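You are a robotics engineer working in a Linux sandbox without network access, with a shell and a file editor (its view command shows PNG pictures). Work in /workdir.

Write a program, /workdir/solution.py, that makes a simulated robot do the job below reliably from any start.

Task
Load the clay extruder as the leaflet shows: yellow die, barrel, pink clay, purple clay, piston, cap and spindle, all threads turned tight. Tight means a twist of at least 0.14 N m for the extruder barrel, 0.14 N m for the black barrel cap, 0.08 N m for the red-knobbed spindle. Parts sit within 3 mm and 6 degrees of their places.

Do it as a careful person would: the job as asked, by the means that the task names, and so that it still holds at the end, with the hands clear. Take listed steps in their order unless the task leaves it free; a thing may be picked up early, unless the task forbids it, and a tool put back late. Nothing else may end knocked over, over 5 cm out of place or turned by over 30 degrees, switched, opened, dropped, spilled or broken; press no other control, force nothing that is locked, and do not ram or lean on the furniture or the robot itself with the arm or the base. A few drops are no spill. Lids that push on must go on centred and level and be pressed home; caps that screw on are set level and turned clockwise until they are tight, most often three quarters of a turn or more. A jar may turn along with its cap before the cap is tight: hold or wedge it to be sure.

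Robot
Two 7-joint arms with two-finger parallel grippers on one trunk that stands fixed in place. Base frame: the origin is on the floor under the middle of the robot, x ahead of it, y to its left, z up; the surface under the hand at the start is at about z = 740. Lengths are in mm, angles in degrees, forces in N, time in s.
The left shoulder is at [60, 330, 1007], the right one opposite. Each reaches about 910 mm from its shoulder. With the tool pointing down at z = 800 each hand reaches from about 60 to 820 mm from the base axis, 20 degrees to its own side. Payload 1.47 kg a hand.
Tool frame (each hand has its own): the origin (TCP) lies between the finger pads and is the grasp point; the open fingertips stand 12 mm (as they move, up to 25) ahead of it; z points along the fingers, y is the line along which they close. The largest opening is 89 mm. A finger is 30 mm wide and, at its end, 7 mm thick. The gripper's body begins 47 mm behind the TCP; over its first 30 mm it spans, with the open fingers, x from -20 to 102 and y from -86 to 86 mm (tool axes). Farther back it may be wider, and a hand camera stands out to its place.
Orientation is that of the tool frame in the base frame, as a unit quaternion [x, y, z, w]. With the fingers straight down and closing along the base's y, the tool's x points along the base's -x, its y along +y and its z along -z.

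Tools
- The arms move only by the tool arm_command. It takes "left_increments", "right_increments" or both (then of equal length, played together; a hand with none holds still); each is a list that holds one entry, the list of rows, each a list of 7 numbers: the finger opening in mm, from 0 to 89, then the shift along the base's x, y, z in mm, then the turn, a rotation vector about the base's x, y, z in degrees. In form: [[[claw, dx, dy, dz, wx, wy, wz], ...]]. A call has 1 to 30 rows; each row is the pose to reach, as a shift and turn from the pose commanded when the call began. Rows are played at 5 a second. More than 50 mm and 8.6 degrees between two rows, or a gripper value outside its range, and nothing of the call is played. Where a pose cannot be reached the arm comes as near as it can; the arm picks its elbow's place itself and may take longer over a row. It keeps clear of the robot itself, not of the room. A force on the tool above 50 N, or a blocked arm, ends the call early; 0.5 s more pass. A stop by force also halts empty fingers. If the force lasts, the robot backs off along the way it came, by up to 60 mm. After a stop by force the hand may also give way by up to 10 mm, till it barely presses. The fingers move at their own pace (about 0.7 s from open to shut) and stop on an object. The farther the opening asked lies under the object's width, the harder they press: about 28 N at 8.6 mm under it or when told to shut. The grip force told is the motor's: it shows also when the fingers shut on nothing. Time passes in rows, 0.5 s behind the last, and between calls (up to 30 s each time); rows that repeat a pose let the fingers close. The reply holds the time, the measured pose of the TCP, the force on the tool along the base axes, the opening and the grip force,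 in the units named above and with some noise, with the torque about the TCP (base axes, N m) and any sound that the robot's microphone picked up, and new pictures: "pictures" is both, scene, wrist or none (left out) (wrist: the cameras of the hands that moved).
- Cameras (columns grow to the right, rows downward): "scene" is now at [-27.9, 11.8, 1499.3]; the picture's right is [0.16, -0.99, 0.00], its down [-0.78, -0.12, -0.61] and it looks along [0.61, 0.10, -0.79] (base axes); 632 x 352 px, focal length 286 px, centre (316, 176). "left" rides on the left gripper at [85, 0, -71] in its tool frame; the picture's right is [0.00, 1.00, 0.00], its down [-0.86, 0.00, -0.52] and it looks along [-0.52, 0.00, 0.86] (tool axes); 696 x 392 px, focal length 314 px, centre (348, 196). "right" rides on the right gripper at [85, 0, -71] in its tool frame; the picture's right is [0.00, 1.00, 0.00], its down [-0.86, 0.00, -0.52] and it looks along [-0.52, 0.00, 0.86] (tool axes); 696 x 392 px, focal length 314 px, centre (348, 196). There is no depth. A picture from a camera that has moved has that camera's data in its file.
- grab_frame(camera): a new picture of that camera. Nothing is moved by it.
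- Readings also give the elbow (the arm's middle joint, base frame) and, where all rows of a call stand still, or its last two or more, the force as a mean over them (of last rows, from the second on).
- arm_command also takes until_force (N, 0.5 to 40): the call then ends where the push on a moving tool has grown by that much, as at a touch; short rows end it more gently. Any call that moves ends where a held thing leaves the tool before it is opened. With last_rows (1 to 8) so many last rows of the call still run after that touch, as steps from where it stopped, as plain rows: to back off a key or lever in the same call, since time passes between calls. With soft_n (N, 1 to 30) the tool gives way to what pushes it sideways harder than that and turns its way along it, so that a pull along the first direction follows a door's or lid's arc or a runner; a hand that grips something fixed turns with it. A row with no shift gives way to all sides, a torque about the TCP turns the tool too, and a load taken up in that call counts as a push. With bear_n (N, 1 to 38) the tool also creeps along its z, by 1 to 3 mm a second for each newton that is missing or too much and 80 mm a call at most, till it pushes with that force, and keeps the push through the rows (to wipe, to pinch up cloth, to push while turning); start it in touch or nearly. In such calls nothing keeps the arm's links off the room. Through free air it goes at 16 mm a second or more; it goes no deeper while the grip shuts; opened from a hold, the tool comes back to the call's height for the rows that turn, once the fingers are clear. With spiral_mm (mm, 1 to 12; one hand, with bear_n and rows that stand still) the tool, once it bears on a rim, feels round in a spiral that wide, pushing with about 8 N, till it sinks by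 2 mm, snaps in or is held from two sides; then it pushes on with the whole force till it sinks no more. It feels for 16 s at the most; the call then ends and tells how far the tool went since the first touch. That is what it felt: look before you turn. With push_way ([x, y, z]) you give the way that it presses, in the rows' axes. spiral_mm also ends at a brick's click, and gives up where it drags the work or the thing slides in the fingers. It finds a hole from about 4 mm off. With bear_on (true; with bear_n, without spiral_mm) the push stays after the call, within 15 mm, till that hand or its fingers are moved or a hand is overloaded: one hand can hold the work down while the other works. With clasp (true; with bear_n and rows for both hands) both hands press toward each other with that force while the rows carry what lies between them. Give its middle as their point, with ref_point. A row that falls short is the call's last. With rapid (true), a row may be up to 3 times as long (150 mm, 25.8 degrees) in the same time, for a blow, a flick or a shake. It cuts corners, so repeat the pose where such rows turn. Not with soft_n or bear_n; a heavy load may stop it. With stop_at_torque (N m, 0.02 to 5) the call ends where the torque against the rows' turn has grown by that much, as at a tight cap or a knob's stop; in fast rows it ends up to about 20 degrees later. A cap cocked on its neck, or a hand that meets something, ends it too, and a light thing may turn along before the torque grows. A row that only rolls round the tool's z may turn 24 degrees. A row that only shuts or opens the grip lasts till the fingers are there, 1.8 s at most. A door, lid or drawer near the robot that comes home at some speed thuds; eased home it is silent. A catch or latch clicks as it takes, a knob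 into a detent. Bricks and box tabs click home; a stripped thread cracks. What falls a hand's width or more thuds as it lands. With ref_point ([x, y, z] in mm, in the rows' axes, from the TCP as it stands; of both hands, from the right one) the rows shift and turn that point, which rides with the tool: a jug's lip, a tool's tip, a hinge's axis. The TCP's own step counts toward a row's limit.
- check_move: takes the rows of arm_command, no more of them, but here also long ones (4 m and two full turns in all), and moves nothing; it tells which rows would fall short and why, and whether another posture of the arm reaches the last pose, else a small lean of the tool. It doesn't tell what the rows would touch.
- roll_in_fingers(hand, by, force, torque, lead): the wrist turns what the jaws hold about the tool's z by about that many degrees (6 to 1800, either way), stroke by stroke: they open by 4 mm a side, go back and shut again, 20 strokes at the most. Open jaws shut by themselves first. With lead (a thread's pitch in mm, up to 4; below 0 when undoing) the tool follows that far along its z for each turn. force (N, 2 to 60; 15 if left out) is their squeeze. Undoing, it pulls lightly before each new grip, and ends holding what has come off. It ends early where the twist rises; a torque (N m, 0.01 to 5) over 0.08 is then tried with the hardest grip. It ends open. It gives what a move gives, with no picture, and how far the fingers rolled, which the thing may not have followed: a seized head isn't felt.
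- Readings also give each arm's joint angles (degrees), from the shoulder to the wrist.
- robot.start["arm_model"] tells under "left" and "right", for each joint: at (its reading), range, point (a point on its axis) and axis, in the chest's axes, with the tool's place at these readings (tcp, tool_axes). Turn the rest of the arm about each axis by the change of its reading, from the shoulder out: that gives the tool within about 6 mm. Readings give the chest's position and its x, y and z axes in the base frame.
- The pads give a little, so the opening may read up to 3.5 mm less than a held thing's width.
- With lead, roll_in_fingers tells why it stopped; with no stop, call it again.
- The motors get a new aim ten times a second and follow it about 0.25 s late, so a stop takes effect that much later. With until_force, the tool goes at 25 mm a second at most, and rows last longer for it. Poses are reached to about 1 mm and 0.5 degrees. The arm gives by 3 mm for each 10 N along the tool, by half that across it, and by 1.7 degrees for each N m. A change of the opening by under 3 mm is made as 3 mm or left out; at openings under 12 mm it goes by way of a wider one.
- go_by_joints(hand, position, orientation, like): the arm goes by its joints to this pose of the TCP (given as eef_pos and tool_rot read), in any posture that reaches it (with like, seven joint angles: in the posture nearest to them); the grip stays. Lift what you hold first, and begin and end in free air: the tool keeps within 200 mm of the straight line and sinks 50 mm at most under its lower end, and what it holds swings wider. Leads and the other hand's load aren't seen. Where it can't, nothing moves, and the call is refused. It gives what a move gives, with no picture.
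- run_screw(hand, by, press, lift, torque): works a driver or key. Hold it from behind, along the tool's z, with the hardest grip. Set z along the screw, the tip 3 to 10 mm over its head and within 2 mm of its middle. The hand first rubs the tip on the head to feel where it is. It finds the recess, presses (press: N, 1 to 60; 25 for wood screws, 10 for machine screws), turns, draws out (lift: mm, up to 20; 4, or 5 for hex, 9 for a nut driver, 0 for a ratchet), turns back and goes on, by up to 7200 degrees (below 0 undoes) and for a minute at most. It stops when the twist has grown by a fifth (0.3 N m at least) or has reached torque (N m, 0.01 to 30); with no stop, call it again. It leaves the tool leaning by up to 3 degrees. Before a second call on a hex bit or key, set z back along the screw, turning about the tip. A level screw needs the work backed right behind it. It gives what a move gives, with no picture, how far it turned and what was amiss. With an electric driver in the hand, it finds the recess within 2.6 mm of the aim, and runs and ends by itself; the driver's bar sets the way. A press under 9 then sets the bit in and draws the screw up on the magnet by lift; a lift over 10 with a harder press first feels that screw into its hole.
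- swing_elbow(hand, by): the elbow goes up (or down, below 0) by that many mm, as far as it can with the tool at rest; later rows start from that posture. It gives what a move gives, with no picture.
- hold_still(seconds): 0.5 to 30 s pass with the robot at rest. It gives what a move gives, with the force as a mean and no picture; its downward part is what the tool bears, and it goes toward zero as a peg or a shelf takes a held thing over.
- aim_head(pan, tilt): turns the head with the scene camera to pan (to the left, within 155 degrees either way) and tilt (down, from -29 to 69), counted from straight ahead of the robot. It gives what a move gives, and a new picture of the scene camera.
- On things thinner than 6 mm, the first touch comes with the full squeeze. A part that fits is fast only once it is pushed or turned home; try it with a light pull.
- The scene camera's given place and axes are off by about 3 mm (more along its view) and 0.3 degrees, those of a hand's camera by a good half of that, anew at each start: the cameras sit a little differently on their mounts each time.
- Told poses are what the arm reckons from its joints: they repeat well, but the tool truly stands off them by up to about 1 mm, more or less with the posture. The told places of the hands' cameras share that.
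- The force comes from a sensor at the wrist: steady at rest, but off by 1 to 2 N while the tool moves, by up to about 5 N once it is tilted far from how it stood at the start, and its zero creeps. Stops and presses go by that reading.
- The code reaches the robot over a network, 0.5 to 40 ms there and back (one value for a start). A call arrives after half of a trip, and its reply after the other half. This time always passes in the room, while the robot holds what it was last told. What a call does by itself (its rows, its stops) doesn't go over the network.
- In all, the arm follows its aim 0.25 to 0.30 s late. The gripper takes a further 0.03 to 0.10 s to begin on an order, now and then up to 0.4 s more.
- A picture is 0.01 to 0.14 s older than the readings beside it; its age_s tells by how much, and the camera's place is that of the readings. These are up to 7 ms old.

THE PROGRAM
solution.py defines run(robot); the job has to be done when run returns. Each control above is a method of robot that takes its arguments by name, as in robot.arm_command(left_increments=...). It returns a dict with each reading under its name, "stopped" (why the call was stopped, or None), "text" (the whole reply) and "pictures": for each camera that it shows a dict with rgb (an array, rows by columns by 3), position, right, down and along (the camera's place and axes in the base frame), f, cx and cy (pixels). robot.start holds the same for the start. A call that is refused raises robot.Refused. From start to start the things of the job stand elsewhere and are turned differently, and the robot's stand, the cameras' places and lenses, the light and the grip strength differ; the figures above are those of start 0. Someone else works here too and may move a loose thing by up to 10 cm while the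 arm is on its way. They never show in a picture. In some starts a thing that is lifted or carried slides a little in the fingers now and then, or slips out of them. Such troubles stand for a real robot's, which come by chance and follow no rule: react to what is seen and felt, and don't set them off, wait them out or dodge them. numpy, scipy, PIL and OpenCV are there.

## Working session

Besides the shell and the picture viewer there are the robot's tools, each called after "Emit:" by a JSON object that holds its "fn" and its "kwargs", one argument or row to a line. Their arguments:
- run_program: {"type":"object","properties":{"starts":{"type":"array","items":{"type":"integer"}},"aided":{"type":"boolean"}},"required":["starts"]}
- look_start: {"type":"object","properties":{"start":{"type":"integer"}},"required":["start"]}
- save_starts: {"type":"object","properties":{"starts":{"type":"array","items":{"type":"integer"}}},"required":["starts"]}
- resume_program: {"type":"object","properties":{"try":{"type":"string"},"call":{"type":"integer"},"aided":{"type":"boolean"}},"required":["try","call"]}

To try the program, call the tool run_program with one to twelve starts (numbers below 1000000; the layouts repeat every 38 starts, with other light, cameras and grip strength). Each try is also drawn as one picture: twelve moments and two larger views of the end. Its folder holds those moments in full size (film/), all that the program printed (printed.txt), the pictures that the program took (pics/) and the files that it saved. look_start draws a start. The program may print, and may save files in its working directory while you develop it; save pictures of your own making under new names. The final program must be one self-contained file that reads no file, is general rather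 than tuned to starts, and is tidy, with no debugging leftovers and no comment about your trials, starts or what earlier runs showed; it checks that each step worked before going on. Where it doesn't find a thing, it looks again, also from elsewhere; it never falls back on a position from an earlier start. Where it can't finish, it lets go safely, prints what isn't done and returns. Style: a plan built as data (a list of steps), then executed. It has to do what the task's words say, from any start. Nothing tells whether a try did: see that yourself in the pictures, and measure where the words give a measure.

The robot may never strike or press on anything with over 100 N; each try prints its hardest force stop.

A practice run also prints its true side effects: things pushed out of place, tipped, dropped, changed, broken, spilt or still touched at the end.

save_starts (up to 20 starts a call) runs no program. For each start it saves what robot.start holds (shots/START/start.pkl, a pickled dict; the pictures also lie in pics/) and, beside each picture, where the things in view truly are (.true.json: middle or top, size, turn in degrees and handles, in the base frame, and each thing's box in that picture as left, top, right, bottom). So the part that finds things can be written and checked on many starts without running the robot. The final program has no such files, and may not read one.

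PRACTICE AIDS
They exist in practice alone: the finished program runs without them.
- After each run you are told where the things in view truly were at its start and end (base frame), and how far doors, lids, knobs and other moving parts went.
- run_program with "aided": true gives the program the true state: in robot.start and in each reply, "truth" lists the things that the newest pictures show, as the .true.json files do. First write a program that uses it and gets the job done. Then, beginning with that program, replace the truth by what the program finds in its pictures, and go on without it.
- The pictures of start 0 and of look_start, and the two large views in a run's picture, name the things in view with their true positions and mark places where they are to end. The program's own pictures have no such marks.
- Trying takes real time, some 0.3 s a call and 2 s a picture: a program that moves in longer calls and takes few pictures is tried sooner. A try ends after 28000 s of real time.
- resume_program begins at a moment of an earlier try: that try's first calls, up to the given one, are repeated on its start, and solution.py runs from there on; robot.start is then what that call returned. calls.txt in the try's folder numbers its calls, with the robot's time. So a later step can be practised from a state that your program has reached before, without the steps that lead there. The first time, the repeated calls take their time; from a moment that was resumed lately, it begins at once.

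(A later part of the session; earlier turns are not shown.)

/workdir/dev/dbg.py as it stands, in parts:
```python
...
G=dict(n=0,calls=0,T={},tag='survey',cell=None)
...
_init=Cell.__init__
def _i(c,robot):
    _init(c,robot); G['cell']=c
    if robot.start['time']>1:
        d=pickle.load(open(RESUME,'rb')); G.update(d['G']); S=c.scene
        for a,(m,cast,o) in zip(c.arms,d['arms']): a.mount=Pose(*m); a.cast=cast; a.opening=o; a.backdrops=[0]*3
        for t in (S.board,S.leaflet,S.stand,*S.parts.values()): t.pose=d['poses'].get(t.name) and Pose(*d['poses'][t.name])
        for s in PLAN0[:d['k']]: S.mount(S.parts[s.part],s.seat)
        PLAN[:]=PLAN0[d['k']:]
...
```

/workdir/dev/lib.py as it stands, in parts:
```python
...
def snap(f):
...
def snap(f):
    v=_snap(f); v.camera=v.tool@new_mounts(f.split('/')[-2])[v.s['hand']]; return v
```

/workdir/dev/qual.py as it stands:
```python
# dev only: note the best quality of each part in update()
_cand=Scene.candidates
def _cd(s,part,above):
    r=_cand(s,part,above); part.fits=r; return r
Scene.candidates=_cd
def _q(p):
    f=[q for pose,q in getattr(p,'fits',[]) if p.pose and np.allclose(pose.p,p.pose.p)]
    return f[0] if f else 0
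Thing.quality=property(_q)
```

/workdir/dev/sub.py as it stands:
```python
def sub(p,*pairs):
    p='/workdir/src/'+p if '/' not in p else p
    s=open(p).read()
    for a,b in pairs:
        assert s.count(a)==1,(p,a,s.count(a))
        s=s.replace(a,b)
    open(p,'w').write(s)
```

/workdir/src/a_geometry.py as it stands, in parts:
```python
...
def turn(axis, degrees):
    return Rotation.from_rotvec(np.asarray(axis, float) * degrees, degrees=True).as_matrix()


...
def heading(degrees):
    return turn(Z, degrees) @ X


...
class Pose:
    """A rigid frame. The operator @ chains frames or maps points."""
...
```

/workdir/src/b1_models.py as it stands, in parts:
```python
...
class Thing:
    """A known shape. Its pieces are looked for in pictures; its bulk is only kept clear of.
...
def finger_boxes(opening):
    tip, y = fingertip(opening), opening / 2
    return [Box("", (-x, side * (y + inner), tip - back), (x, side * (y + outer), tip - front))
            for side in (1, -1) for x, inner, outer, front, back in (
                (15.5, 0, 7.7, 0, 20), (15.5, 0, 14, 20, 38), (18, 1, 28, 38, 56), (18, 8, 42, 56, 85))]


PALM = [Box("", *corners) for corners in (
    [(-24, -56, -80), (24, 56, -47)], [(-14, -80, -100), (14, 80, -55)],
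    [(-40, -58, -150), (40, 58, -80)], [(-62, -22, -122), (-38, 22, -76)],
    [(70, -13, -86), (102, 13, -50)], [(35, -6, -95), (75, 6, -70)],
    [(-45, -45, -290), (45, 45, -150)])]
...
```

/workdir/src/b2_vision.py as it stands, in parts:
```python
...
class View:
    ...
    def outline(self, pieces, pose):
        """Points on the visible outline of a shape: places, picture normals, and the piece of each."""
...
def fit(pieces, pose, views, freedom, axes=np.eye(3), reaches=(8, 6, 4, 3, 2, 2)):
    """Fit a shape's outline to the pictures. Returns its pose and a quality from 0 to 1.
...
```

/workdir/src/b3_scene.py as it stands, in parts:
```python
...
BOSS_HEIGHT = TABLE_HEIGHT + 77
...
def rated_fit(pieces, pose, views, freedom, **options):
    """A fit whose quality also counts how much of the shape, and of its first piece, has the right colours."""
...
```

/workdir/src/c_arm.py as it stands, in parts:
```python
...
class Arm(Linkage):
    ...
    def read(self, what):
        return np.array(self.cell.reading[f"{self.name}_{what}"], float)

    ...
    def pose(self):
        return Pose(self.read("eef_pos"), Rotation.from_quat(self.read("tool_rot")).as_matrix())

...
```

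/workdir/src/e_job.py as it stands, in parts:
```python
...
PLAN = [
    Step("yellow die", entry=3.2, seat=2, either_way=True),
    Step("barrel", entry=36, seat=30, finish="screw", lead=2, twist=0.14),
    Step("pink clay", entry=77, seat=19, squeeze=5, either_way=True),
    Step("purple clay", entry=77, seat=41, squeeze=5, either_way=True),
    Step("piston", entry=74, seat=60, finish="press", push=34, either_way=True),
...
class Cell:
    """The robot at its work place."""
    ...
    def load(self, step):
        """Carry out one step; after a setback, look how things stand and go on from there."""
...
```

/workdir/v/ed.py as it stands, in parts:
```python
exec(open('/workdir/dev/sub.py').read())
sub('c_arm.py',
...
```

View /workdir/v/a.png

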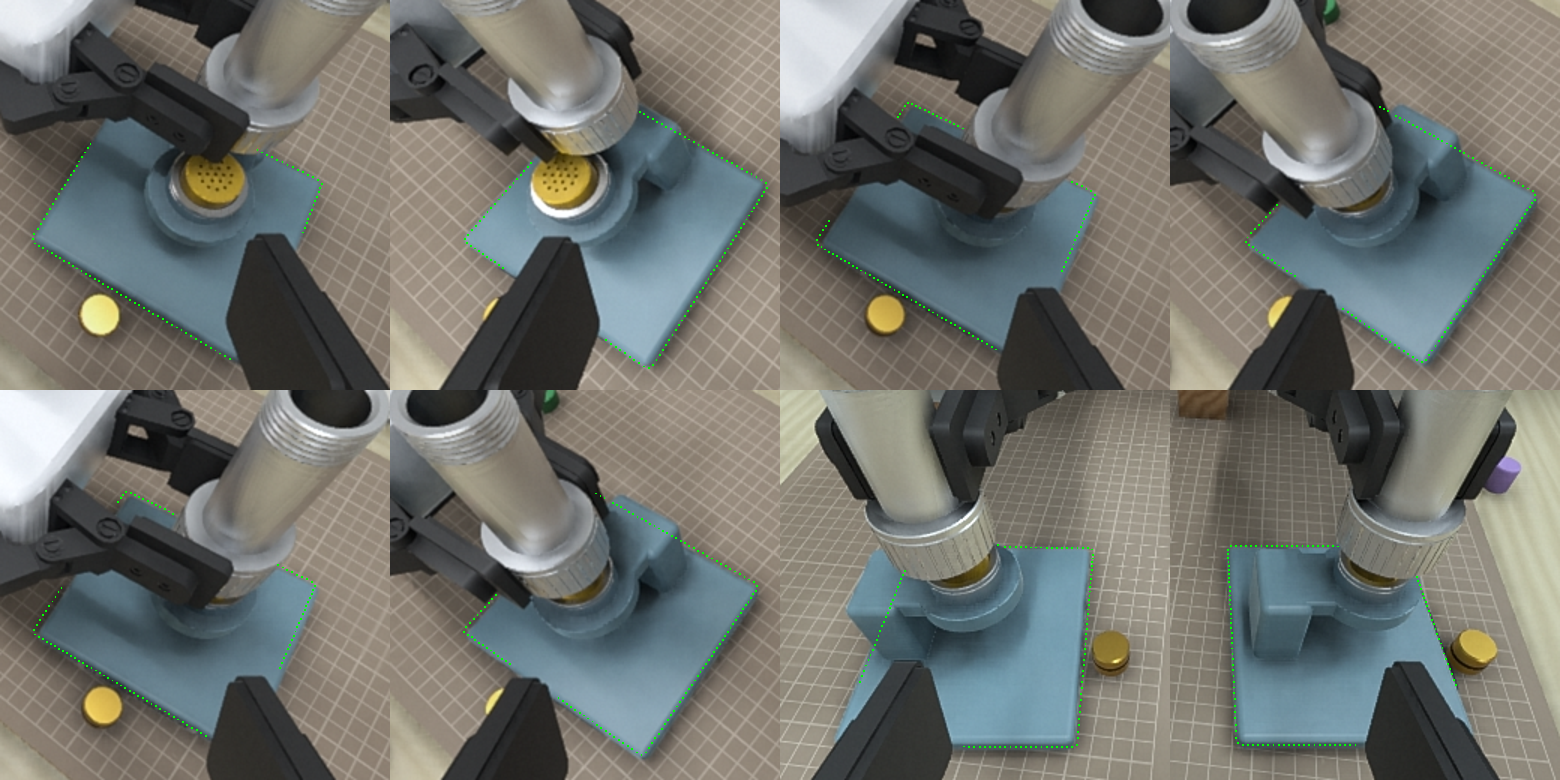

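```bash
cd /workdir
cat > dev/g2.py <<'E'
exec(open('/workdir/dev/lib.py').read())
import sys,os
rows=[]
for run in sys.argv[1:]:
    fs=sorted(glob.glob(f'/workdir/runs/{run}/snap_*_watch.pkl'))
    for f1,f2 in zip(fs[::2],fs[1::2]):
        V=[snap(f1),snap(f2)]; S=V[0].S; o=V[0].s['other']
        if not o[3]: continue
        hand=Thing('hand',finger_boxes(o[2])+PALM,pose=Pose(o[0],o[1])); part=S.parts[[s.part for s in PLAN if s.part in S.parts][0]]; part.pose=hand.pose@Pose(*o[3])
        for v in V: v.screens=[hand,part]
        plate,*top=S.stand.pieces
        T=V[0].T['extruder stand']; yaw=T['yaw']+90
        tp=np.array(T['centre'][:2])-6*heading(yaw)[:2]
        last=Pose([*tp+.7,BOSS_HEIGHT],turn(Z,yaw))
        p0,q0=rated_fit([plate],last,V,[10,10,0,0,0,5])
        p1,q1=fit(top,p0,V,[1,1,.2,0,0,0],reaches=(4,3,2,2))
        p2,q2=fit(top,p0,V,[.3,.3,.2,0,0,0],reaches=(3,2,2))
        n=sum(len(p) for v in V for p,_,_ in v.outline(top,p0))
        print(run[-3:],os.path.basename(f1)[5:8],'%-12s'%part.name,'plate',p0.p[:2]-tp,'q%.2f'%q0,'top',p1.p[:2]-tp,'shift',(p1.p-p0.p)[:2],'q%.2f n%d'%(q1,n),'stiff',(p2.p-p0.p)[:2],flush=True)
E
(python dev/g2.py 035_start180 035_start181 035_start182 035_start183 035_start184 034_start153 034_start154 034_start155 034_start158 034_start160 034_start164 > v/g2a.txt &  python dev/g2.py 035_start186 035_start187 035_start188 035_start206 035_start198 034_start165 034_start168 034_start173 034_start174 034_start175 034_start179 > v/g2b.txt; wait); cat v/g2a.txt v/g2b.txt | sort -s -k3,3 | sed 's/  */ /g'
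```

```text
180 014 barrel plate [-0.14 1.09] q0.66 top [0.09 0.7 ] shift [ 0.23 -0.39] q0.60 n111 stiff [ 0.18 -0.25]
180 016 barrel plate [-0.35 1.21] q0.69 top [0.42 4.1 ] shift [0.77 2.89] q0.46 n62 stiff [0.02 0.03]
180 018 barrel plate [-0.27 0.77] q0.67 top [1.05 3.62] shift [1.32 2.86] q0.53 n62 stiff [ 0.08 -0.02]
180 020 barrel plate [-0.47 1.16] q0.70 top [1.23 4. ] shift [1.69 2.84] q0.58 n67 stiff [-0.01 -0.02]
180 022 barrel plate [-0.31 0.95] q0.64 top [0.84 3.79] shift [1.15 2.84] q0.55 n71 stiff [-0.06 -0.17]
180 024 barrel plate [-0.34 1.01] q0.67 top [0.95 3.41] shift [1.29 2.4 ] q0.61 n62 stiff [0.03 0.03]
180 026 barrel plate [-0.3 1.25] q0.59 top [0.88 4.2 ] shift [1.17 2.95] q0.61 n64 stiff [0.02 0.05]
180 028 barrel plate [-0.23 1.08] q0.65 top [0.81 3.51] shift [1.04 2.43] q0.48 n69 stiff [-0.04 -0.21]
180 033 barrel plate [-0.47 0.39] q0.56 top [-0.74 -0.74] shift [-0.27 -1.13] q0.19 n87 stiff [0.05 0.07]
180 035 barrel plate [0.15 0.68] q0.58 top [0.19 1.13] shift [0.03 0.45] q0.48 n91 stiff [-0. 0.24]
181 014 barrel plate [0.21 0.4 ] q0.71 top [ 0.19 -0.44] shift [-0.01 -0.84] q0.39 n93 stiff [ 0.01 -0.15]
182 014 barrel plate [-0.17 -0.4 ] q0.58 top [-0.14 0.4 ] shift [0.03 0.8 ] q0.79 n97 stiff [0.11 0.32]
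183 023 barrel plate [-1.09 -0.06] q0.49 top [-0.45 -0.54] shift [ 0.64 -0.48] q0.64 n96 stiff [ 0.26 -0.19]
184 014 barrel plate [ 0.46 -1.28] q0.58 top [ 0.49 -0.58] shift [0.03 0.7 ] q0.72 n96 stiff [-0.01 0.27]
153 014 barrel plate [-0.17 -0.12] q0.72 top [-0.17 0.15] shift [0. 0.27] q0.40 n95 stiff [-0.02 0. ]
154 014 barrel plate [-0.4 0.85] q0.66 top [0.16 0.74] shift [ 0.56 -0.11] q0.25 n93 stiff [ 0.15 -0.06]
155 014 barrel plate [-0.31 0.31] q0.58 top [-0.09 0.22] shift [ 0.22 -0.09] q0.57 n116 stiff [ 0.16 -0.06]
158 023 barrel plate [-0.99 0.46] q0.54 top [-0.03 -0.17] shift [ 0.96 -0.63] q0.61 n97 stiff [ 0.3 -0.15]
160 016 barrel plate [-0.52 1.21] q0.60 top [0.09 0.44] shift [ 0.61 -0.77] q0.50 n96 stiff [ 0.31 -0.18]
164 014 barrel plate [-0.04 0.92] q0.60 top [0.12 0.58] shift [ 0.16 -0.34] q0.70 n118 stiff [ 0.1 -0.15]
186 014 barrel plate [-0.41 2.17] q0.66 top [-0.44 1.86] shift [-0.03 -0.31] q0.36 n89 stiff [-0.04 -0.07]
186 016 barrel plate [-0.42 1.93] q0.62 top [-0.76 1.86] shift [-0.34 -0.07] q0.36 n92 stiff [-0.12 0.02]
186 018 barrel plate [0.08 1.72] q0.59 top [-0.22 1.74] shift [-0.3 0.02] q0.36 n92 stiff [-0.12 -0.01]
187 014 barrel plate [-1.07 0.51] q0.51 top [-0.34 0.14] shift [ 0.73 -0.37] q0.54 n96 stiff [ 0.3 -0.11]
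188 027 barrel plate [-0.3 1.07] q0.66 top [0. 1.4] shift [0.31 0.34] q0.35 n91 stiff [0.11 0.08]
188 029 barrel plate [-0.5 0.85] q0.66 top [-0.02 1.42] shift [0.48 0.57] q0.27 n88 stiff [0.12 0.01]
206 014 barrel plate [0.07 1.25] q0.58 top [0.4 0.56] shift [ 0.33 -0.68] q0.65 n96 stiff [ 0.1 -0.17]
198 014 barrel plate [-0.68 0.47] q0.56 top [ 0.11 -0.06] shift [ 0.79 -0.52] q0.53 n96 stiff [ 0.34 -0.13]
165 014 barrel plate [-0.26 2.51] q0.51 top [-0.1 2.05] shift [ 0.16 -0.46] q0.42 n77 stiff [-0.04 -0.1 ]
165 016 barrel plate [0.5 0.2] q0.52 top [0.43 1.3 ] shift [-0.07 1.11] q0.53 n95 stiff [0.08 0.2 ]
165 018 barrel plate [0.46 0.16] q0.54 top [0.51 1.26] shift [0.05 1.11] q0.54 n90 stiff [0.06 0.2 ]
165 020 barrel plate [0.2 0.18] q0.49 top [-0.16 1.1 ] shift [-0.36 0.93] q0.56 n89 stiff [-0. 0.26]
165 022 barrel plate [0.4 0.08] q0.51 top [0.35 1.16] shift [-0.05 1.09] q0.56 n90 stiff [0.04 0.28]
168 026 barrel plate [-0.37 0.23] q0.64 top [-0.44 0.32] shift [-0.07 0.09] q0.34 n94 stiff [-0.05 0.04]
173 014 barrel plate [-0.04 1.31] q0.63 top [0.37 1.11] shift [ 0.41 -0.19] q0.29 n93 stiff [ 0.05 -0.12]
174 014 barrel plate [-0.27 -0.06] q0.67 top [-0.01 -0.18] shift [ 0.26 -0.12] q0.29 n94 stiff [0.1 0.04]
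175 014 barrel plate [-0.34 -0.04] q0.54 top [-0.12 0.72] shift [0.22 0.76] q0.67 n96 stiff [0.13 0.24]
179 014 barrel plate [-0.02 0.88] q0.63 top [0.14 0.29] shift [ 0.15 -0.59] q0.49 n93 stiff [ 0.07 -0.18]
180 067 cap plate [-0.25 0.06] q0.61 top [0.01 0.38] shift [0.27 0.32] q0.67 n215 stiff [0.18 0.21]
181 046 cap plate [ 0.29 -0.24] q0.65 top [0.06 0.03] shift [-0.23 0.27] q0.62 n221 stiff [-0.19 0.18]
182 051 cap plate [-0.15 -0.07] q0.72 top [-0.04 0.21] shift [0.11 0.28] q0.65 n215 stiff [0.1 0.19]
183 055 cap plate [2.41 0.26] q0.58 top [ 2.27 -0.22] shift [-0.14 -0.48] q0.58 n179 stiff [-0.13 -0.24]
184 046 cap plate [-0.58 -0.99] q0.63 top [-0.36 -0.69] shift [0.22 0.3 ] q0.70 n183 stiff [0.15 0.24]
153 046 cap plate [-0.33 0.73] q0.72 top [-0.02 0.52] shift [ 0.31 -0.2 ] q0.74 n180 stiff [ 0.23 -0.16]
154 046 cap plate [-0.11 0.43] q0.62 top [0.33 0.61] shift [0.44 0.18] q0.60 n216 stiff [0.31 0.08]
155 046 cap plate [ 0.6 -0.58] q0.75 top [ 0.53 -0.3 ] shift [-0.07 0.27] q0.63 n221 stiff [-0.04 0.18]
158 057 cap plate [-0.26 -0.78] q0.63 top [-0.02 -0.45] shift [0.24 0.33] q0.69 n213 stiff [0.13 0.23]
160 048 cap plate [ 0.44 -0.38] q0.57 top [ 0.68 -0.16] shift [0.24 0.22] q0.60 n221 stiff [0.15 0.13]
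164 046 cap plate [-0.51 0.98] q0.59 top [-0.49 0.43] shift [ 0.02 -0.55] q0.69 n219 stiff [-0.02 -0.36]
186 056 cap plate [0.14 0.2 ] q0.59 top [0.12 0.56] shift [-0.02 0.36] q0.58 n212 stiff [-0.02 0.22]
187 051 cap plate [ 0.01 -1.37] q0.60 top [ 0.05 -0.72] shift [0.04 0.65] q0.61 n203 stiff [0.03 0.38]
188 061 cap plate [-0.06 0.05] q0.63 top [ 0.46 -0.07] shift [ 0.52 -0.12] q0.67 n192 stiff [ 0.29 -0.1 ]
206 051 cap plate [-0.32 -0.5 ] q0.70 top [-0.16 0.05] shift [0.16 0.55] q0.67 n225 stiff [0.12 0.37]
198 046 cap plate [-0.44 0.79] q0.64 top [-0.27 0.65] shift [ 0.17 -0.14] q0.63 n181 stiff [ 0.1 -0.07]
165 054 cap plate [0.74 0.4 ] q0.51 top [0.73 0.54] shift [-0.01 0.14] q0.44 n219 stiff [0. 0.08]
165 056 cap plate [ 2.93 -0.69] q0.58 top [ 1.66 -1.11] shift [-1.27 -0.42] q0.53 n205 stiff [-0.48 -0.31]
165 058 cap plate [1.08 0.44] q0.53 top [1.29 0.61] shift [0.21 0.17] q0.43 n208 stiff [0.18 0.04]
168 063 cap plate [-0.29 0.25] q0.59 top [-0.31 0.67] shift [-0.02 0.41] q0.53 n213 stiff [0.01 0.21]
173 046 cap plate [0.16 0.96] q0.69 top [-0.05 1.68] shift [-0.21 0.72] q0.55 n209 stiff [-0.11 0.41]
174 046 cap plate [-0.1 0.18] q0.65 top [-0.15 -0.33] shift [-0.05 -0.51] q0.59 n225 stiff [-0.05 -0.31]
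175 051 cap plate [0.07 0.43] q0.58 top [0.2 0.72] shift [0.13 0.29] q0.51 n222 stiff [0.07 0.17]
179 046 cap plate [ 0.11 -0.66] q0.66 top [-0.02 -0.35] shift [-0.13 0.31] q0.66 n229 stiff [-0.1 0.21]
180 044 pink clay plate [-0.15 -0.05] q0.72 top [-0.01 0.27] shift [0.14 0.31] q0.61 n240 stiff [0.11 0.21]
181 023 pink clay plate [-1.03 0.13] q0.58 top [-0.86 0.1 ] shift [ 0.18 -0.03] q0.69 n243 stiff [ 0.1 -0.03]
182 023 pink clay plate [-0.19 0. ] q0.67 top [-0.29 0. ] shift [-0.1 -0. ] q0.64 n237 stiff [-0.08 0. ]
183 032 pink clay plate [-0.53 -0.81] q0.67 top [-0.56 -0.99] shift [-0.03 -0.18] q0.66 n242 stiff [-0.01 -0.12]
184 023 pink clay plate [ 0.44 -0.73] q0.75 top [ 0.35 -0.18] shift [-0.09 0.55] q0.62 n237 stiff [-0.08 0.34]
153 023 pink clay plate [-0.64 -0.22] q0.58 top [-0.18 0.18] shift [0.46 0.4 ] q0.63 n244 stiff [0.32 0.25]
154 023 pink clay plate [-0.24 0.59] q0.63 top [0.11 0.79] shift [0.35 0.21] q0.57 n241 stiff [0.23 0.09]
155 023 pink clay plate [ 0.41 -0.5 ] q0.71 top [ 0.37 -0.29] shift [-0.04 0.21] q0.58 n242 stiff [-0.02 0.14]
158 032 pink clay plate [ 0.16 -0.43] q0.60 top [ 0.25 -0.75] shift [ 0.09 -0.31] q0.53 n245 stiff [ 0.05 -0.17]
160 025 pink clay plate [ 0.08 -0.46] q0.60 top [ 0.01 -0.21] shift [-0.07 0.25] q0.62 n241 stiff [-0.06 0.17]
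164 023 pink clay plate [-0.36 0.77] q0.56 top [-0.41 0.32] shift [-0.05 -0.45] q0.69 n241 stiff [-0.07 -0.3 ]
186 027 pink clay plate [-0.34 -0.88] q0.51 top [-0.25 -0.79] shift [0.1 0.09] q0.64 n234 stiff [0.09 0.06]
186 029 pink clay plate [-0.66 -0.88] q0.56 top [-0.66 -1.37] shift [-0. -0.49] q0.59 n182 stiff [-0.02 -0.17]
186 031 pink clay plate [-0.7 -0.6] q0.60 top [-0.13 -1.12] shift [ 0.57 -0.53] q0.51 n229 stiff [ 0.3 -0.24]
186 033 pink clay plate [-0.24 -0.5 ] q0.55 top [-0.14 -0.47] shift [0.11 0.02] q0.64 n227 stiff [0.09 0.01]
187 023 pink clay plate [-0.13 -1.58] q0.59 top [ 0.17 -0.64] shift [0.3 0.94] q0.61 n208 stiff [0.11 0.42]
188 038 pink clay plate [-0.62 -0.06] q0.63 top [-0.17 -0.02] shift [0.45 0.04] q0.63 n239 stiff [ 0.27 -0. ]
206 028 pink clay plate [0.06 1.34] q0.71 top [0.14 0.91] shift [ 0.08 -0.43] q0.73 n230 stiff [ 0.07 -0.29]
198 023 pink clay plate [-0.06 -0.13] q0.73 top [-0.06 0.03] shift [-0. 0.16] q0.67 n238 stiff [0.01 0.1 ]
165 031 pink clay plate [ 3.08 -0.32] q0.49 top [ 1.84 -0.88] shift [-1.24 -0.56] q0.50 n242 stiff [-0.39 -0.39]
168 040 pink clay plate [-0.51 -0.1 ] q0.71 top [-0.89 -0.48] shift [-0.38 -0.39] q0.65 n237 stiff [-0.25 -0.23]
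173 023 pink clay plate [-0.17 0.36] q0.61 top [-0.44 0.71] shift [-0.27 0.35] q0.53 n238 stiff [-0.14 0.16]
174 023 pink clay plate [0.06 0.52] q0.66 top [-0.13 0.66] shift [-0.19 0.15] q0.56 n230 stiff [-0.12 0.1 ]
175 028 pink clay plate [2.43 0.09] q0.57 top [0.04 0.38] shift [-2.38 0.29] q0.65 n208 stiff [-0.75 0.02]
179 023 pink clay plate [-0.2 0. ] q0.52 top [-0.25 0.23] shift [-0.04 0.22] q0.61 n243 stiff [-0.03 0.14]
180 058 piston plate [-0.1 -0.03] q0.62 top [-0.11 0.16] shift [-0.01 0.19] q0.54 n242 stiff [0. 0.13]
181 037 piston plate [-0.82 0.7 ] q0.60 top [-0.53 0.35] shift [ 0.29 -0.35] q0.75 n244 stiff [ 0.19 -0.24]
182 042 piston plate [-0.49 -0.28] q0.62 top [-0.2 0.16] shift [0.29 0.44] q0.66 n240 stiff [0.22 0.28]
183 046 piston plate [-0.75 -1.59] q0.57 top [-0.09 -0.86] shift [0.66 0.73] q0.56 n251 stiff [0.32 0.48]
184 037 piston plate [-0.51 -0.38] q0.47 top [-0.57 -0.21] shift [-0.05 0.17] q0.63 n210 stiff [-0.01 0.11]
153 037 piston plate [-0.28 -0.15] q0.58 top [0.03 0.18] shift [0.31 0.33] q0.65 n246 stiff [0.23 0.23]
154 037 piston plate [1.84 0.73] q0.63 top [0.34 0.54] shift [-1.5 -0.19] q0.73 n195 stiff [-0.77 -0.06]
155 037 piston plate [ 0.14 -0.35] q0.62 top [ 0.41 -0.07] shift [0.26 0.28] q0.63 n244 stiff [0.18 0.18]
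158 046 piston plate [ 0.26 -0.14] q0.58 top [-0.56 -0.48] shift [-0.81 -0.34] q0.54 n243 stiff [-0.5 -0.12]
160 039 piston plate [0.33 0.3 ] q0.58 top [ 0.75 -0.45] shift [ 0.43 -0.75] q0.48 n248 stiff [ 0.22 -0.39]
164 037 piston plate [-0.26 0.4 ] q0.62 top [-0.2 0.47] shift [0.06 0.07] q0.68 n206 stiff [0.05 0.04]
186 047 piston plate [ 1.33 -2.37] q0.42 top [ 0.35 -0.49] shift [-0.99 1.87] q0.49 n209 stiff [-0.31 0.01]
187 042 piston plate [-0.42 -0.18] q0.57 top [-0.47 -0.41] shift [-0.05 -0.23] q0.53 n242 stiff [-0.03 -0.13]
188 052 piston plate [-0.86 0.22] q0.64 top [-0.53 0.72] shift [0.33 0.5 ] q0.61 n246 stiff [0.25 0.3 ]
206 042 piston plate [-0.36 -0.96] q0.73 top [-0.29 -0.32] shift [0.07 0.64] q0.64 n249 stiff [0.05 0.43]
198 037 piston plate [-0.5 -1.51] q0.59 top [-0.19 -2.04] shift [ 0.31 -0.53] q0.44 n242 stiff [-0.05 -0.26]
165 045 piston plate [0.83 0.22] q0.66 top [1.18 0.42] shift [0.35 0.2 ] q0.43 n248 stiff [0.02 0.13]
168 054 piston plate [-0.48 0.21] q0.68 top [-0.53 0.6 ] shift [-0.05 0.4 ] q0.52 n237 stiff [-0.01 0.21]
173 037 piston plate [-0.33 1.04] q0.64 top [-0.07 1.71] shift [0.26 0.67] q0.61 n239 stiff [0.12 0.4 ]
174 037 piston plate [-0.33 0.03] q0.58 top [-0.28 -0.21] shift [ 0.05 -0.24] q0.62 n248 stiff [ 0.03 -0.16]
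175 042 piston plate [2.32 0.05] q0.60 top [0.23 0.16] shift [-2.09 0.12] q0.71 n209 stiff [-0.93 0.05]
179 037 piston plate [ 0.4 -0.04] q0.53 top [-0.27 -0.2 ] shift [-0.68 -0.16] q0.63 n237 stiff [-0.4 -0.14]
180 051 purple clay plate [-0.21 0.27] q0.67 top [-0.18 0.54] shift [0.03 0.28] q0.58 n235 stiff [0.02 0.18]
181 030 purple clay plate [ 0.05 -0.41] q0.51 top [-0.13 -0.07] shift [-0.18 0.34] q0.63 n242 stiff [-0.14 0.25]
182 030 purple clay plate [-0.66 -0.19] q0.64 top [-0.31 0.26] shift [0.35 0.44] q0.65 n233 stiff [0.26 0.27]
183 039 purple clay plate [-0.51 -0.73] q0.71 top [-0.62 -1.05] shift [-0.12 -0.32] q0.66 n242 stiff [-0.11 -0.19]
184 030 purple clay plate [ 0.65 -0.52] q0.72 top [ 0.43 -0.08] shift [-0.22 0.44] q0.62 n238 stiff [-0.15 0.27]
153 030 purple clay plate [-0.43 -0.06] q0.57 top [-0.09 0.28] shift [0.34 0.34] q0.63 n242 stiff [0.24 0.22]
154 030 purple clay plate [-0.33 0.5 ] q0.61 top [0.09 0.83] shift [0.42 0.33] q0.60 n237 stiff [0.29 0.18]
155 030 purple clay plate [ 0.2 -0.67] q0.60 top [ 0.41 -0.13] shift [0.21 0.54] q0.66 n242 stiff [0.11 0.36]
158 039 purple clay plate [-0.03 -0.78] q0.70 top [-0.12 -0.53] shift [-0.09 0.25] q0.62 n236 stiff [-0.05 0.16]
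160 032 purple clay plate [ 0.03 -0.66] q0.53 top [-0.66 -1.63] shift [-0.7 -0.97] q0.52 n209 stiff [-0.35 -0.35]
164 030 purple clay plate [-0.3 0.92] q0.61 top [-0.08 0.54] shift [ 0.23 -0.38] q0.56 n240 stiff [ 0.18 -0.23]
186 040 purple clay plate [-1.05 -0.51] q0.59 top [-0.83 -0.9 ] shift [ 0.22 -0.39] q0.52 n232 stiff [ 0.15 -0.23]
187 035 purple clay plate [-0.5 0.04] q0.54 top [-0.54 -0.08] shift [-0.04 -0.11] q0.62 n236 stiff [-0.03 -0.07]
188 045 purple clay plate [-0.38 0.3 ] q0.70 top [-0.51 0.73] shift [-0.13 0.43] q0.67 n238 stiff [-0.13 0.29]
206 035 purple clay plate [-0.44 0.12] q0.56 top [-0.41 -0. ] shift [ 0.03 -0.12] q0.68 n199 stiff [ 0.02 -0.1 ]
198 030 purple clay plate [-0.82 -1.25] q0.57 top [-0.64 -1.92] shift [ 0.18 -0.67] q0.44 n237 stiff [-0.03 -0.25]
165 038 purple clay plate [1.74 0.16] q0.59 top [ 1.71 -0.3 ] shift [-0.03 -0.46] q0.55 n210 stiff [-0.03 -0.29]
168 047 purple clay plate [-0.35 -0.35] q0.61 top [-0.74 -0.88] shift [-0.4 -0.54] q0.56 n239 stiff [-0.27 -0.29]
173 030 purple clay plate [-0.63 1.07] q0.64 top [-0.2 1.42] shift [0.43 0.35] q0.58 n232 stiff [0.26 0.21]
174 030 purple clay plate [-0.16 0.24] q0.57 top [-0.17 -0.16] shift [-0.01 -0.4 ] q0.70 n258 stiff [-0.02 -0.28]
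175 035 purple clay plate [-0.83 -0.6 ] q0.52 top [-0.84 -0.41] shift [-0.02 0.19] q0.65 n208 stiff [0. 0.11]
179 030 purple clay plate [0.01 0.3 ] q0.73 top [0. 0.48] shift [-0. 0.18] q0.63 n244 stiff [0.01 0.12]
180 076 spindle plate [0.43 0.59] q0.64 top [0.24 0.9 ] shift [-0.19 0.31] q0.79 n245 stiff [-0.16 0.23]
181 055 spindle plate [0.55 0.38] q0.70 top [ 0.64 -0.02] shift [ 0.09 -0.4 ] q0.83 n257 stiff [ 0.1 -0.31]
182 060 spindle plate [ 0.57 -0.46] q0.62 top [-0.04 -0.18] shift [-0.61 0.28] q0.75 n254 stiff [-0.54 0.19]
183 064 spindle plate [-1.37 -0.89] q0.52 top [-1.04 -0.72] shift [0.32 0.17] q0.69 n262 stiff [0.27 0.1 ]
184 055 spindle plate [-1.16 0.84] q0.69 top [-0.67 0.54] shift [ 0.49 -0.3 ] q0.72 n231 stiff [ 0.4 -0.17]
153 055 spindle plate [ 0.09 -0.3 ] q0.57 top [-0. 0.36] shift [-0.09 0.66] q0.74 n269 stiff [-0.13 0.43]
154 097 spindle plate [-0.23 -0.95] q0.61 top [-0.21 0.26] shift [0.02 1.2 ] q0.76 n240 stiff [0.04 0.9 ]
155 055 spindle plate [-0.31 -0.6 ] q0.59 top [-0.03 -0.03] shift [0.28 0.57] q0.73 n249 stiff [0.15 0.32]
158 066 spindle plate [ 0.56 -1.46] q0.62 top [ 0.13 -0.55] shift [-0.43 0.9 ] q0.67 n238 stiff [-0.24 0.6 ]
160 057 spindle plate [ 0.66 -2.15] q0.61 top [0.34 0.05] shift [-0.33 2.2 ] q0.62 n241 stiff [-0.04 0.91]
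160 059 spindle plate [-0.9 -3.42] q0.50 top [-0.88 -3.73] shift [ 0.02 -0.31] q0.37 n239 stiff [ 0.03 -0.14]
160 061 spindle plate [-1.93 -2.92] q0.53 top [ 1.16 -3.85] shift [ 3.09 -0.93] q0.35 n240 stiff [ 0.6 -0.08]
160 063 spindle plate [-1.99 -3.5 ] q0.50 top [ 1.6 -4.52] shift [ 3.59 -1.02] q0.36 n237 stiff [0.57 0.01]
160 065 spindle plate [-1.59 -2.44] q0.53 top [ 2.15 -3. ] shift [ 3.74 -0.56] q0.29 n235 stiff [ 0.34 -0.05]
160 067 spindle plate [-3.32 -3.12] q0.51 top [-0.15 -3.48] shift [ 3.17 -0.36] q0.26 n236 stiff [ 0.37 -0.04]
160 069 spindle plate [-2.24 -3.56] q0.49 top [ 1.51 -5.05] shift [ 3.76 -1.49] q0.35 n239 stiff [ 0.36 -0.12]
160 071 spindle plate [-2.81 -2.67] q0.52 top [ 1.73 -3.46] shift [ 4.53 -0.79] q0.41 n239 stiff [ 0.36 -0.08]
164 055 spindle plate [-0.7 0.32] q0.55 top [-0.54 0.94] shift [0.16 0.63] q0.74 n242 stiff [0.15 0.46]
186 065 spindle plate [-0.7 -2.26] q0.54 top [-0.01 -0.96] shift [0.69 1.3 ] q0.66 n249 stiff [0.03 0.41]
187 060 spindle plate [ 0.36 -0.58] q0.49 top [-0.34 -0.32] shift [-0.7 0.26] q0.72 n232 stiff [-0.43 0.17]
188 070 spindle plate [-0.3 -0.69] q0.51 top [0.03 0.23] shift [0.33 0.92] q0.72 n239 stiff [0.31 0.7 ]
206 060 spindle plate [-0.16 1.37] q0.65 top [0.13 1.16] shift [ 0.3 -0.2] q0.75 n218 stiff [ 0.25 -0.13]
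198 055 spindle plate [-0.26 -0.75] q0.70 top [-0.51 -0.21] shift [-0.25 0.53] q0.69 n240 stiff [-0.18 0.37]
165 067 spindle plate [-0.22 0.08] q0.65 top [-0.06 0.17] shift [0.16 0.09] q0.80 n241 stiff [0.12 0.05]
173 055 spindle plate [-0.13 0.63] q0.60 top [0.07 0.73] shift [0.19 0.1 ] q0.77 n240 stiff [0.15 0.1 ]
174 055 spindle plate [ 0.32 -0.14] q0.60 top [-0.02 0.16] shift [-0.34 0.3 ] q0.79 n239 stiff [-0.22 0.23]
175 060 spindle plate [-1.42 -0.21] q0.63 top [-0.96 -0.3 ] shift [ 0.46 -0.09] q0.76 n231 stiff [ 0.37 -0.07]
179 055 spindle plate [ 0.16 -1.11] q0.65 top [ 0.05 -0.26] shift [-0.12 0.86] q0.74 n241 stiff [-0.09 0.58]
180 007 yellow die plate [-0.39 0.3 ] q0.63 top [-0.42 0.2 ] shift [-0.03 -0.1 ] q0.46 n115 stiff [-0.04 -0.14]
181 007 yellow die plate [-0.38 0.68] q0.59 top [-0.37 0.38] shift [ 0.02 -0.3 ] q0.34 n116 stiff [ 0.04 -0.09]
182 007 yellow die plate [-0.06 0.33] q0.65 top [-0.19 0.1 ] shift [-0.13 -0.23] q0.57 n115 stiff [-0.03 -0.12]
183 016 yellow die plate [ 1.3 -0.15] q0.50 top [ 1.55 -1.26] shift [ 0.25 -1.11] q0.62 n123 stiff [ 0.03 -0.38]
184 007 yellow die plate [ 0.17 -0.89] q0.60 top [-0.62 -0.74] shift [-0.8 0.15] q0.56 n111 stiff [-0.14 0.03]
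153 007 yellow die plate [-0.55 -0.27] q0.58 top [-0.51 -0.49] shift [ 0.04 -0.22] q0.76 n125 stiff [ 0.05 -0.14]
154 007 yellow die plate [0.08 0.82] q0.62 top [0.16 0.75] shift [ 0.07 -0.07] q0.40 n112 stiff [-0.02 -0.08]
155 007 yellow die plate [ 0.26 -0.42] q0.54 top [ 0.2 -0.08] shift [-0.06 0.34] q0.74 n107 stiff [-0.08 0.16]
158 016 yellow die plate [-0.16 -0.1 ] q0.64 top [ 0.2 -0.65] shift [ 0.36 -0.55] q0.65 n121 stiff [ 0.22 -0.32]
160 007 yellow die plate [0.1 0.04] q0.63 top [-0.14 0.07] shift [-0.24 0.03] q0.44 n113 stiff [-0.16 0.04]
160 009 yellow die plate [ 0.03 -0.09] q0.64 top [-0.13 0.11] shift [-0.16 0.2 ] q0.46 n116 stiff [-0.14 0.08]
164 007 yellow die plate [ 0.32 -1.11] q0.66 top [ 0.53 -0.61] shift [0.2 0.5] q0.41 n95 stiff [0.11 0.08]
186 007 yellow die plate [-0.07 0.79] q0.62 top [-0. 0.17] shift [ 0.07 -0.62] q0.53 n107 stiff [ 0.06 -0.24]
187 007 yellow die plate [ 0.05 -0.6 ] q0.58 top [ 0.22 -0.63] shift [ 0.16 -0.03] q0.39 n117 stiff [ 0.09 -0.05]
188 020 yellow die plate [-0.41 -0.13] q0.60 top [0.01 1.06] shift [0.42 1.2 ] q0.61 n90 stiff [0.13 0.13]
206 007 yellow die plate [-1.14 0.67] q0.72 top [-0.84 0.49] shift [ 0.3 -0.18] q0.55 n114 stiff [ 0.08 -0.09]
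198 007 yellow die plate [-0.32 0.64] q0.62 top [-0.54 0.38] shift [-0.21 -0.26] q0.76 n111 stiff [-0.14 -0.17]
165 007 yellow die plate [0.32 0.71] q0.56 top [0.62 2.02] shift [0.3 1.31] q0.51 n85 stiff [0.05 0.11]
168 007 yellow die plate [-0.63 -0.11] q0.64 top [0.05 0.34] shift [0.68 0.44] q0.63 n87 stiff [0.15 0.08]
173 007 yellow die plate [0.31 1.16] q0.58 top [0.49 1.28] shift [0.18 0.11] q0.60 n124 stiff [0.12 0.07]
174 007 yellow die plate [-0.19 0.13] q0.61 top [0.15 0.22] shift [0.34 0.09] q0.48 n107 stiff [ 0.16 -0. ]
175 007 yellow die plate [ 0.13 -0.18] q0.56 top [0.08 0.25] shift [-0.06 0.42] q0.73 n105 stiff [-0.08 0.21]
179 007 yellow die plate [-0.07 0.83] q0.61 top [0.24 0.11] shift [ 0.32 -0.72] q0.59 n123 stiff [ 0.13 -0.3 ]
```

```bash
cd /workdir && cat dev/k1.py | head -80; head -c 600 runs/035_start180/calls.txt; ls runs/035_start180 | grep -v snap
```

```text
# kinematic dry run of the whole job with true poses (no vision, no physics)
exec(open('/workdir/dev/p1.py').read().split("if __name__")[0])
class Fake(Rob):
    class Refused(Exception): pass
    def __init__(s,st):
        super().__init__(st); s.r=dict(s.start); s.r['stopped']=None; s.stop={'left':0,'right':0}; s.n=0; s.L={h:Linkage(s.start,h) for h in('left','right')}; s.worst=[99,99]; s.t=0
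    def pose(s,h): return Pose(s.r[h+'_eef_pos'],Rotation.from_quat(s.r[h+'_tool_rot']).as_matrix())
    def put(s,h,pose,like):
        q=s.L[h].posture(pose,np.array(like))[0]
        if q is None: s.notes.append('unreach'); q=np.array(like)
        elif abs(q-like).max()>60: s.notes.append('jump%.0f'%abs(q-like).max())
        s.r[h+'_joint angles']=q; s.r[h+'_eef_pos']=pose.p; s.r[h+'_tool_rot']=Rotation.from_matrix(pose.R).as_quat()
        a=[a for a in s.cell.arms if a.name==h][0]; s.cell.reading=s.r
        g=a.room(pose,[a.other.hand(),*a.other.links(0)],q); s.worst[0]=min(s.worst[0],g)
    def arm_command(s,**k):
        s.n+=1; h='left' if 'left_increments' in k else 'right'; rows=np.array(k[h+'_increments'][0]); p=s.pose(h); s.t+=len(rows)/5+.5
        assert len(rows)<=30 and np.linalg.norm(np.diff(np.r_[np.zeros((1,7)),rows],axis=0)[:,1:4],axis=1).max()<=50 and np.linalg.norm(np.diff(np.r_[np.zeros((1,7)),rows],axis=0)[:,4:],axis=1).max()<=8.6
        w=max(rows[-1,0],s.stop[h]); s.r[h+'_gripper_width']=w; s.r[h+'_grip_force']=28*(rows[-1,0]<s.stop[h])
        if rows[-1,0]>s.stop[h]+2: s.stop[h]=0
        if abs(rows[-1,1:]).max()>0:
            for row in rows[[len(rows)//3,2*len(rows)//3,-1]]:
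                q=p.moved(row[1:])
                if 'ref_point' in k: q=p.turned(turn(row[4:],1),p.p+k['ref_point'])
                s.put(h,q,s.r[h+'_joint angles'])
        return s.r
    def go_by_joints(s,hand,position,orientation,like):
        s.n+=1; s.t+=1.5; s.put(hand,Pose(position,Rotation.from_quat(orientation).as_matrix()),like); return s.r
Rob=Fake
Arm.look=lambda a: type('V',(),{})()
Scene.update=Scene.find_extruder=lambda *a: None
fit=rated_fit=lambda pieces,pose,*a,**k: (pose,1.0)
Arm.held_fast=Arm.tighten=lambda *a: True
def _ins(c,step):
    part=c.scene.parts[step.part]; part.pose=c.scene.on_axis(step.entry)
    c.nearest_arm(part.pose.p).view_pair(part.pose @ part.corners[::11], (66, 54, 78), []); return 0.0
Cell.inspect=_ins
_pick=Cell.pick
def _p(c,part,g,sq):
    c.robot.notes.append('[%s%s]'%(show(g,part),'' if g.direct else ' RELAY')); g.arm.grip(OPEN); c.robot.stop[g.arm.name]=0
    _grip=Arm.grip
    def grip(a,o):
        if o<g.width: c.robot.stop[a.name]=g.width
        _grip(a,o)
    Arm.grip=grip
    try: _pick(c,part,g,sq)
    finally: Arm.grip=_grip
Cell.pick=_p
_screw=Cell.screw
def _s(c,step):
    _grip=Arm.grip
    def grip(a,o):
        if o==0: c.robot.stop[a.name]=2*c.scene.parts[step.part].pieces[0].radius-1
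        _grip(a,o)
    Arm.grip=grip
    try: _screw(c,step)
    finally: Arm.grip=_grip
Cell.screw=_s
if __name__=='__main__':
  for st in map(int,sys.argv[1:]):
    c=make(st); c.robot.cell=c; R=c.robot; R.notes=[]; print('==',st)
    for a in c.arms: a.park()
    for step in PLAN:
        t0=time.time(); R.notes=[]; R.worst=[99,99]
        if not c.scene.parts[step.part].pose: c.scene.mount(c.scene.parts[step.part],step.seat); continue
        try: c.load(step)
        except Failed as e: print('GIVEUP',e); break
        print('  ',step.part,*R.notes,'gap %.0f'%R.worst[0],'%.0fs'%(time.time()-t0),flush=True)
1 2.1 s go_by_joints
2 4.1 s go_by_joints
3 7.5 s arm_command
4 10.2 s go_by_joints
5 12.6 s go_by_joints
6 13.4 s arm_command
7 14.2 s arm_command
8 16.4 s go_by_joints
9 18.2 s go_by_joints
10 19.8 s go_by_joints
11 21.4 s go_by_joints
12 22.1 s arm_command
13 24.0 s go_by_joints
14 25.5 s go_by_joints
15 27.0 s go_by_joints
16 28.6 s go_by_joints
17 30.2 s go_by_joints
18 31.4 s go_by_joints
19 32.2 s arm_command
20 34.4 s go_by_joints
21 36.1 s go_by_joints
22 37.9 s go_by_joints
23 39.5 s go_by_joints
24 40.2 s arm_command
25 50.0 s go_by_joints
26 51.6 s go_by_joints
27 53.2 s go_by_joincalls.txt
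film
film.png
log.txt
pics
printed.txt
solution.py
state_0.pkl
state_1.pkl
state_2.pkl
state_3.pkl
state_4.pkl
state_5.pkl
state_6.pkl
```

```bash
cd /workdir && cat > dev/x1.py <<'E'
RESUME='/workdir/runs/035_start180/state_1.pkl'
_c2=Cell.call
def _c3(c,control,**k):
    h=k.get('hand','left'); before=c.reading[h+'_joint angles'],c.reading[h+'_eef_pos']
    r=_c2(c,control,**k)
    if control=='go_by_joints':
        print(G['calls'],'from',before,'\n  to',np.round(k['like']),np.round(k['position']),'\n  got',r[h+'_joint angles'],r[h+'_eef_pos'],r['stopped'])
        if r['stopped']: print(r['text'])
    if G['calls']>93: raise SystemExit
    return r
Cell.call=_c3
E
./mkd dev/x1.py
```

```text
1679 solution.py
```

Emit:
{"fn": "resume_program", "kwargs": {
  "try": "035_start180",
  "call": 75,
  "aided": true
}}

```text
start 180: the program crashed; ended at 162 s after 0 calls; force stops 0; side effects: none; picture: runs/036_start180/film.png
truly, at the start (base frame, mm): yellow hair die middle [734.0, 237.0, 754.0], turned 0.0 degrees; pink clay slug middle [461.0, 147.0, 749.0], turned -87.0 degrees; purple clay slug middle [468.0, -66.0, 751.0], turned -39.0 degrees; brass piston middle [532.0, 98.0, 757.0], turned 167.0 degrees; extruder barrel middle [777.0, 61.0, 768.0], turned -19.0 degrees; black barrel cap middle [522.0, 313.0, 758.0], turned 130.0 degrees; red-knobbed spindle middle [627.0, -265.0, 751.0], turned 59.0 degrees; extruder stand middle [631.0, 100.0, 783.0], turned -90.0 degrees; brown work board middle [645.0, 100.0, 759.0], turned -90.0 degrees; green rope die middle [690.0, 255.0, 754.0], turned -90.0 degrees; red ribbon die middle [745.0, 285.0, 754.0], turned -90.0 degrees
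truly, at the end (base frame, mm): yellow hair die middle [624.0, 100.0, 819.0], turned 118.0 degrees; purple clay slug middle [468.0, -66.0, 751.0], turned -39.0 degrees; brass piston middle [532.0, 98.0, 757.0], turned 167.0 degrees; extruder barrel middle [777.0, 61.0, 768.0], turned -19.0 degrees; red-knobbed spindle middle [627.0, -265.0, 751.0], turned 59.0 degrees; extruder stand middle [631.0, 100.0, 783.0], turned -90.0 degrees; brown work board middle [645.0, 100.0, 759.0], turned -90.0 degrees; green rope die middle [690.0, 255.0, 754.0], turned -90.0 degrees; red ribbon die middle [745.0, 285.0, 754.0], turned -90.0 degrees; extruder leaflet middle [928.0, 143.0, 873.0], turned -88.0 degrees
Traceback (most recent call last):
  File "solution.py", line 1551, in run
    cell, left = Cell(robot), list(PLAN)
                 ~~~~^^^^^^^
  File "solution.py", line 1661, in _i
    _init(c,robot); G['cell']=c
    ~~~~~^^^^^^^^^
  File "solution.py", line 1272, in __init__
    self.arms = [Arm(self, "left"), Arm(self, "right")]
                                    ~~~^^^^^^^^^^^^^^^
  File "solution.py", line 823, in __init__
    told = cell.robot.start["pictures"][name]
           ~~~~~~~~~~~~~~~~~~~~~~~~~~~~^^^^^^
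KeyError: 'right'
```

```bash
cd /workdir && python - <<'E'
exec(open('dev/sub.py').read())
s=open('dev/dbg.py').read()
s=s.replace("""    _init(c,robot); G['cell']=c
""","""    if robot.start['time']>1:
        d=pickle.load(open('/workdir/shots/0/start.pkl','rb')); robot.start['pictures']=d['pictures']; robot.start.setdefault('arm_model',d['arm_model'])
    _init(c,robot); G['cell']=c
""")
open('dev/dbg.py','w').write(s)
E
./mkd dev/x1.py
```

```text
1681 solution.py
```

Emit:
{"fn": "resume_program", "kwargs": {
  "try": "035_start180",
  "call": 75,
  "aided": true
}}

```text
start 180: the program ran to its end; ended at 203 s after 19 calls; force stops 0; side effects: barrel is still touched; picture: runs/037_start180/film.png
truly, at the start (base frame, mm): yellow hair die middle [734.0, 237.0, 754.0], turned 0.0 degrees; pink clay slug middle [461.0, 147.0, 749.0], turned -87.0 degrees; purple clay slug middle [468.0, -66.0, 751.0], turned -39.0 degrees; brass piston middle [532.0, 98.0, 757.0], turned 167.0 degrees; extruder barrel middle [777.0, 61.0, 768.0], turned -19.0 degrees; black barrel cap middle [522.0, 313.0, 758.0], turned 130.0 degrees; red-knobbed spindle middle [627.0, -265.0, 751.0], turned 59.0 degrees; extruder stand middle [631.0, 100.0, 783.0], turned -90.0 degrees; brown work board middle [645.0, 100.0, 759.0], turned -90.0 degrees; green rope die middle [690.0, 255.0, 754.0], turned -90.0 degrees; red ribbon die middle [745.0, 285.0, 754.0], turned -90.0 degrees
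truly, at the end (base frame, mm): pink clay slug middle [461.0, 147.0, 749.0], turned -87.0 degrees; purple clay slug middle [468.0, -66.0, 751.0], turned -39.0 degrees; brass piston middle [532.0, 98.0, 757.0], turned 167.0 degrees; extruder barrel middle [625.0, 99.0, 876.0], turned 49.0 degrees; black barrel cap middle [522.0, 313.0, 758.0], turned 130.0 degrees; red-knobbed spindle middle [627.0, -265.0, 751.0], turned 59.0 degrees; extruder stand middle [631.0, 100.0, 783.0], turned -90.0 degrees; brown work board middle [645.0, 100.0, 759.0], turned -90.0 degrees; green rope die middle [690.0, 255.0, 754.0], turned -90.0 degrees; red ribbon die middle [745.0, 285.0, 754.0], turned -90.0 degrees; extruder leaflet middle [928.0, 143.0, 873.0], turned -88.0 degrees
76 from ([32.6, 17.1, 7.0, 149.6, 22.8, -42.0, -8.8], [514.0, 63.3, 872.3]) 
  to [ 19.  21.  11. 126.  10.  -7.  -4.] [607.  41. 872.] 
  got [17.9, 21.3, 11.4, 126.4, 9.7, -7.0, -4.5] [607.1, 41.5, 872.3] None
77 from ([17.9, 21.3, 11.4, 126.4, 9.7, -7.0, -4.5], [607.1, 41.5, 872.3]) 
  to [30. 38. -4. 89. -1. 30.  8.] [700.  19. 872.] 
  got [29.1, 37.6, -3.4, 88.5, -1.3, 30.3, 8.1] [699.8, 19.1, 872.5] None
83 from ([11.2, 38.6, 1.9, 88.9, 3.9, 28.9, -10.3], [752.8, 167.3, 861.1]) 
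  to [ 28.  45.  -4.  78. -31.  41. -32.] [741.  76. 861.] 
  got [28.0, 44.5, -3.9, 78.0, -31.6, 41.2, -31.6] [741.1, 77.0, 861.3] None
90 from ([26.0, 46.7, -2.6, 72.0, -30.2, 44.3, -35.2], [761.0, 85.1, 876.5]) 
  to [ 12.  60.  11.  42.  -1.  82. -64.] [715.  96. 876.] 
  got [11.8, 59.4, 12.3, 42.2, -1.5, 81.2, -63.9] [715.2, 95.9, 875.9] None
91 from ([11.8, 59.4, 12.3, 42.2, -1.5, 81.2, -63.9], [715.2, 95.9, 875.9]) 
  to [ -5.  55.  16.  62.  35.  82. -92.] [670. 107. 877.] 
  got [-5.4, 55.1, 17.8, 61.5, 34.0, 81.8, -91.5] [670.2, 107.4, 877.4] None
92 from ([-5.4, 55.1, 17.8, 61.5, 34.0, 81.8, -91.5], [670.2, 107.4, 877.4]) 
  to [ -28.   53.   31.   96.   69.   75. -140.] [625. 119. 877.] 
  got [-28.2, 53.0, 31.9, 96.3, 68.9, 74.6, -139.7] [624.5, 118.9, 877.0] None
94 from ([-15.3, -28.7, -0.5, 133.5, 0.0, 75.1, -15.8], [380.2, -420.1, 1029.7]) 
  to [ 25. -35. -14. 143.   2.  54.  -4.] [ 422. -244. 1030.] 
  got [24.6, -35.2, -14.0, 142.9, 1.9, 54.3, -4.0] [422.5, -243.5, 1030.3] None
```

```bash
cd /workdir && cat > solution.py <<'E'
def run(robot):
    s=robot.start
    print(s['text'][:1500])
    r=robot.grab_frame(camera='scene')
E
```

```text
(no output)
```

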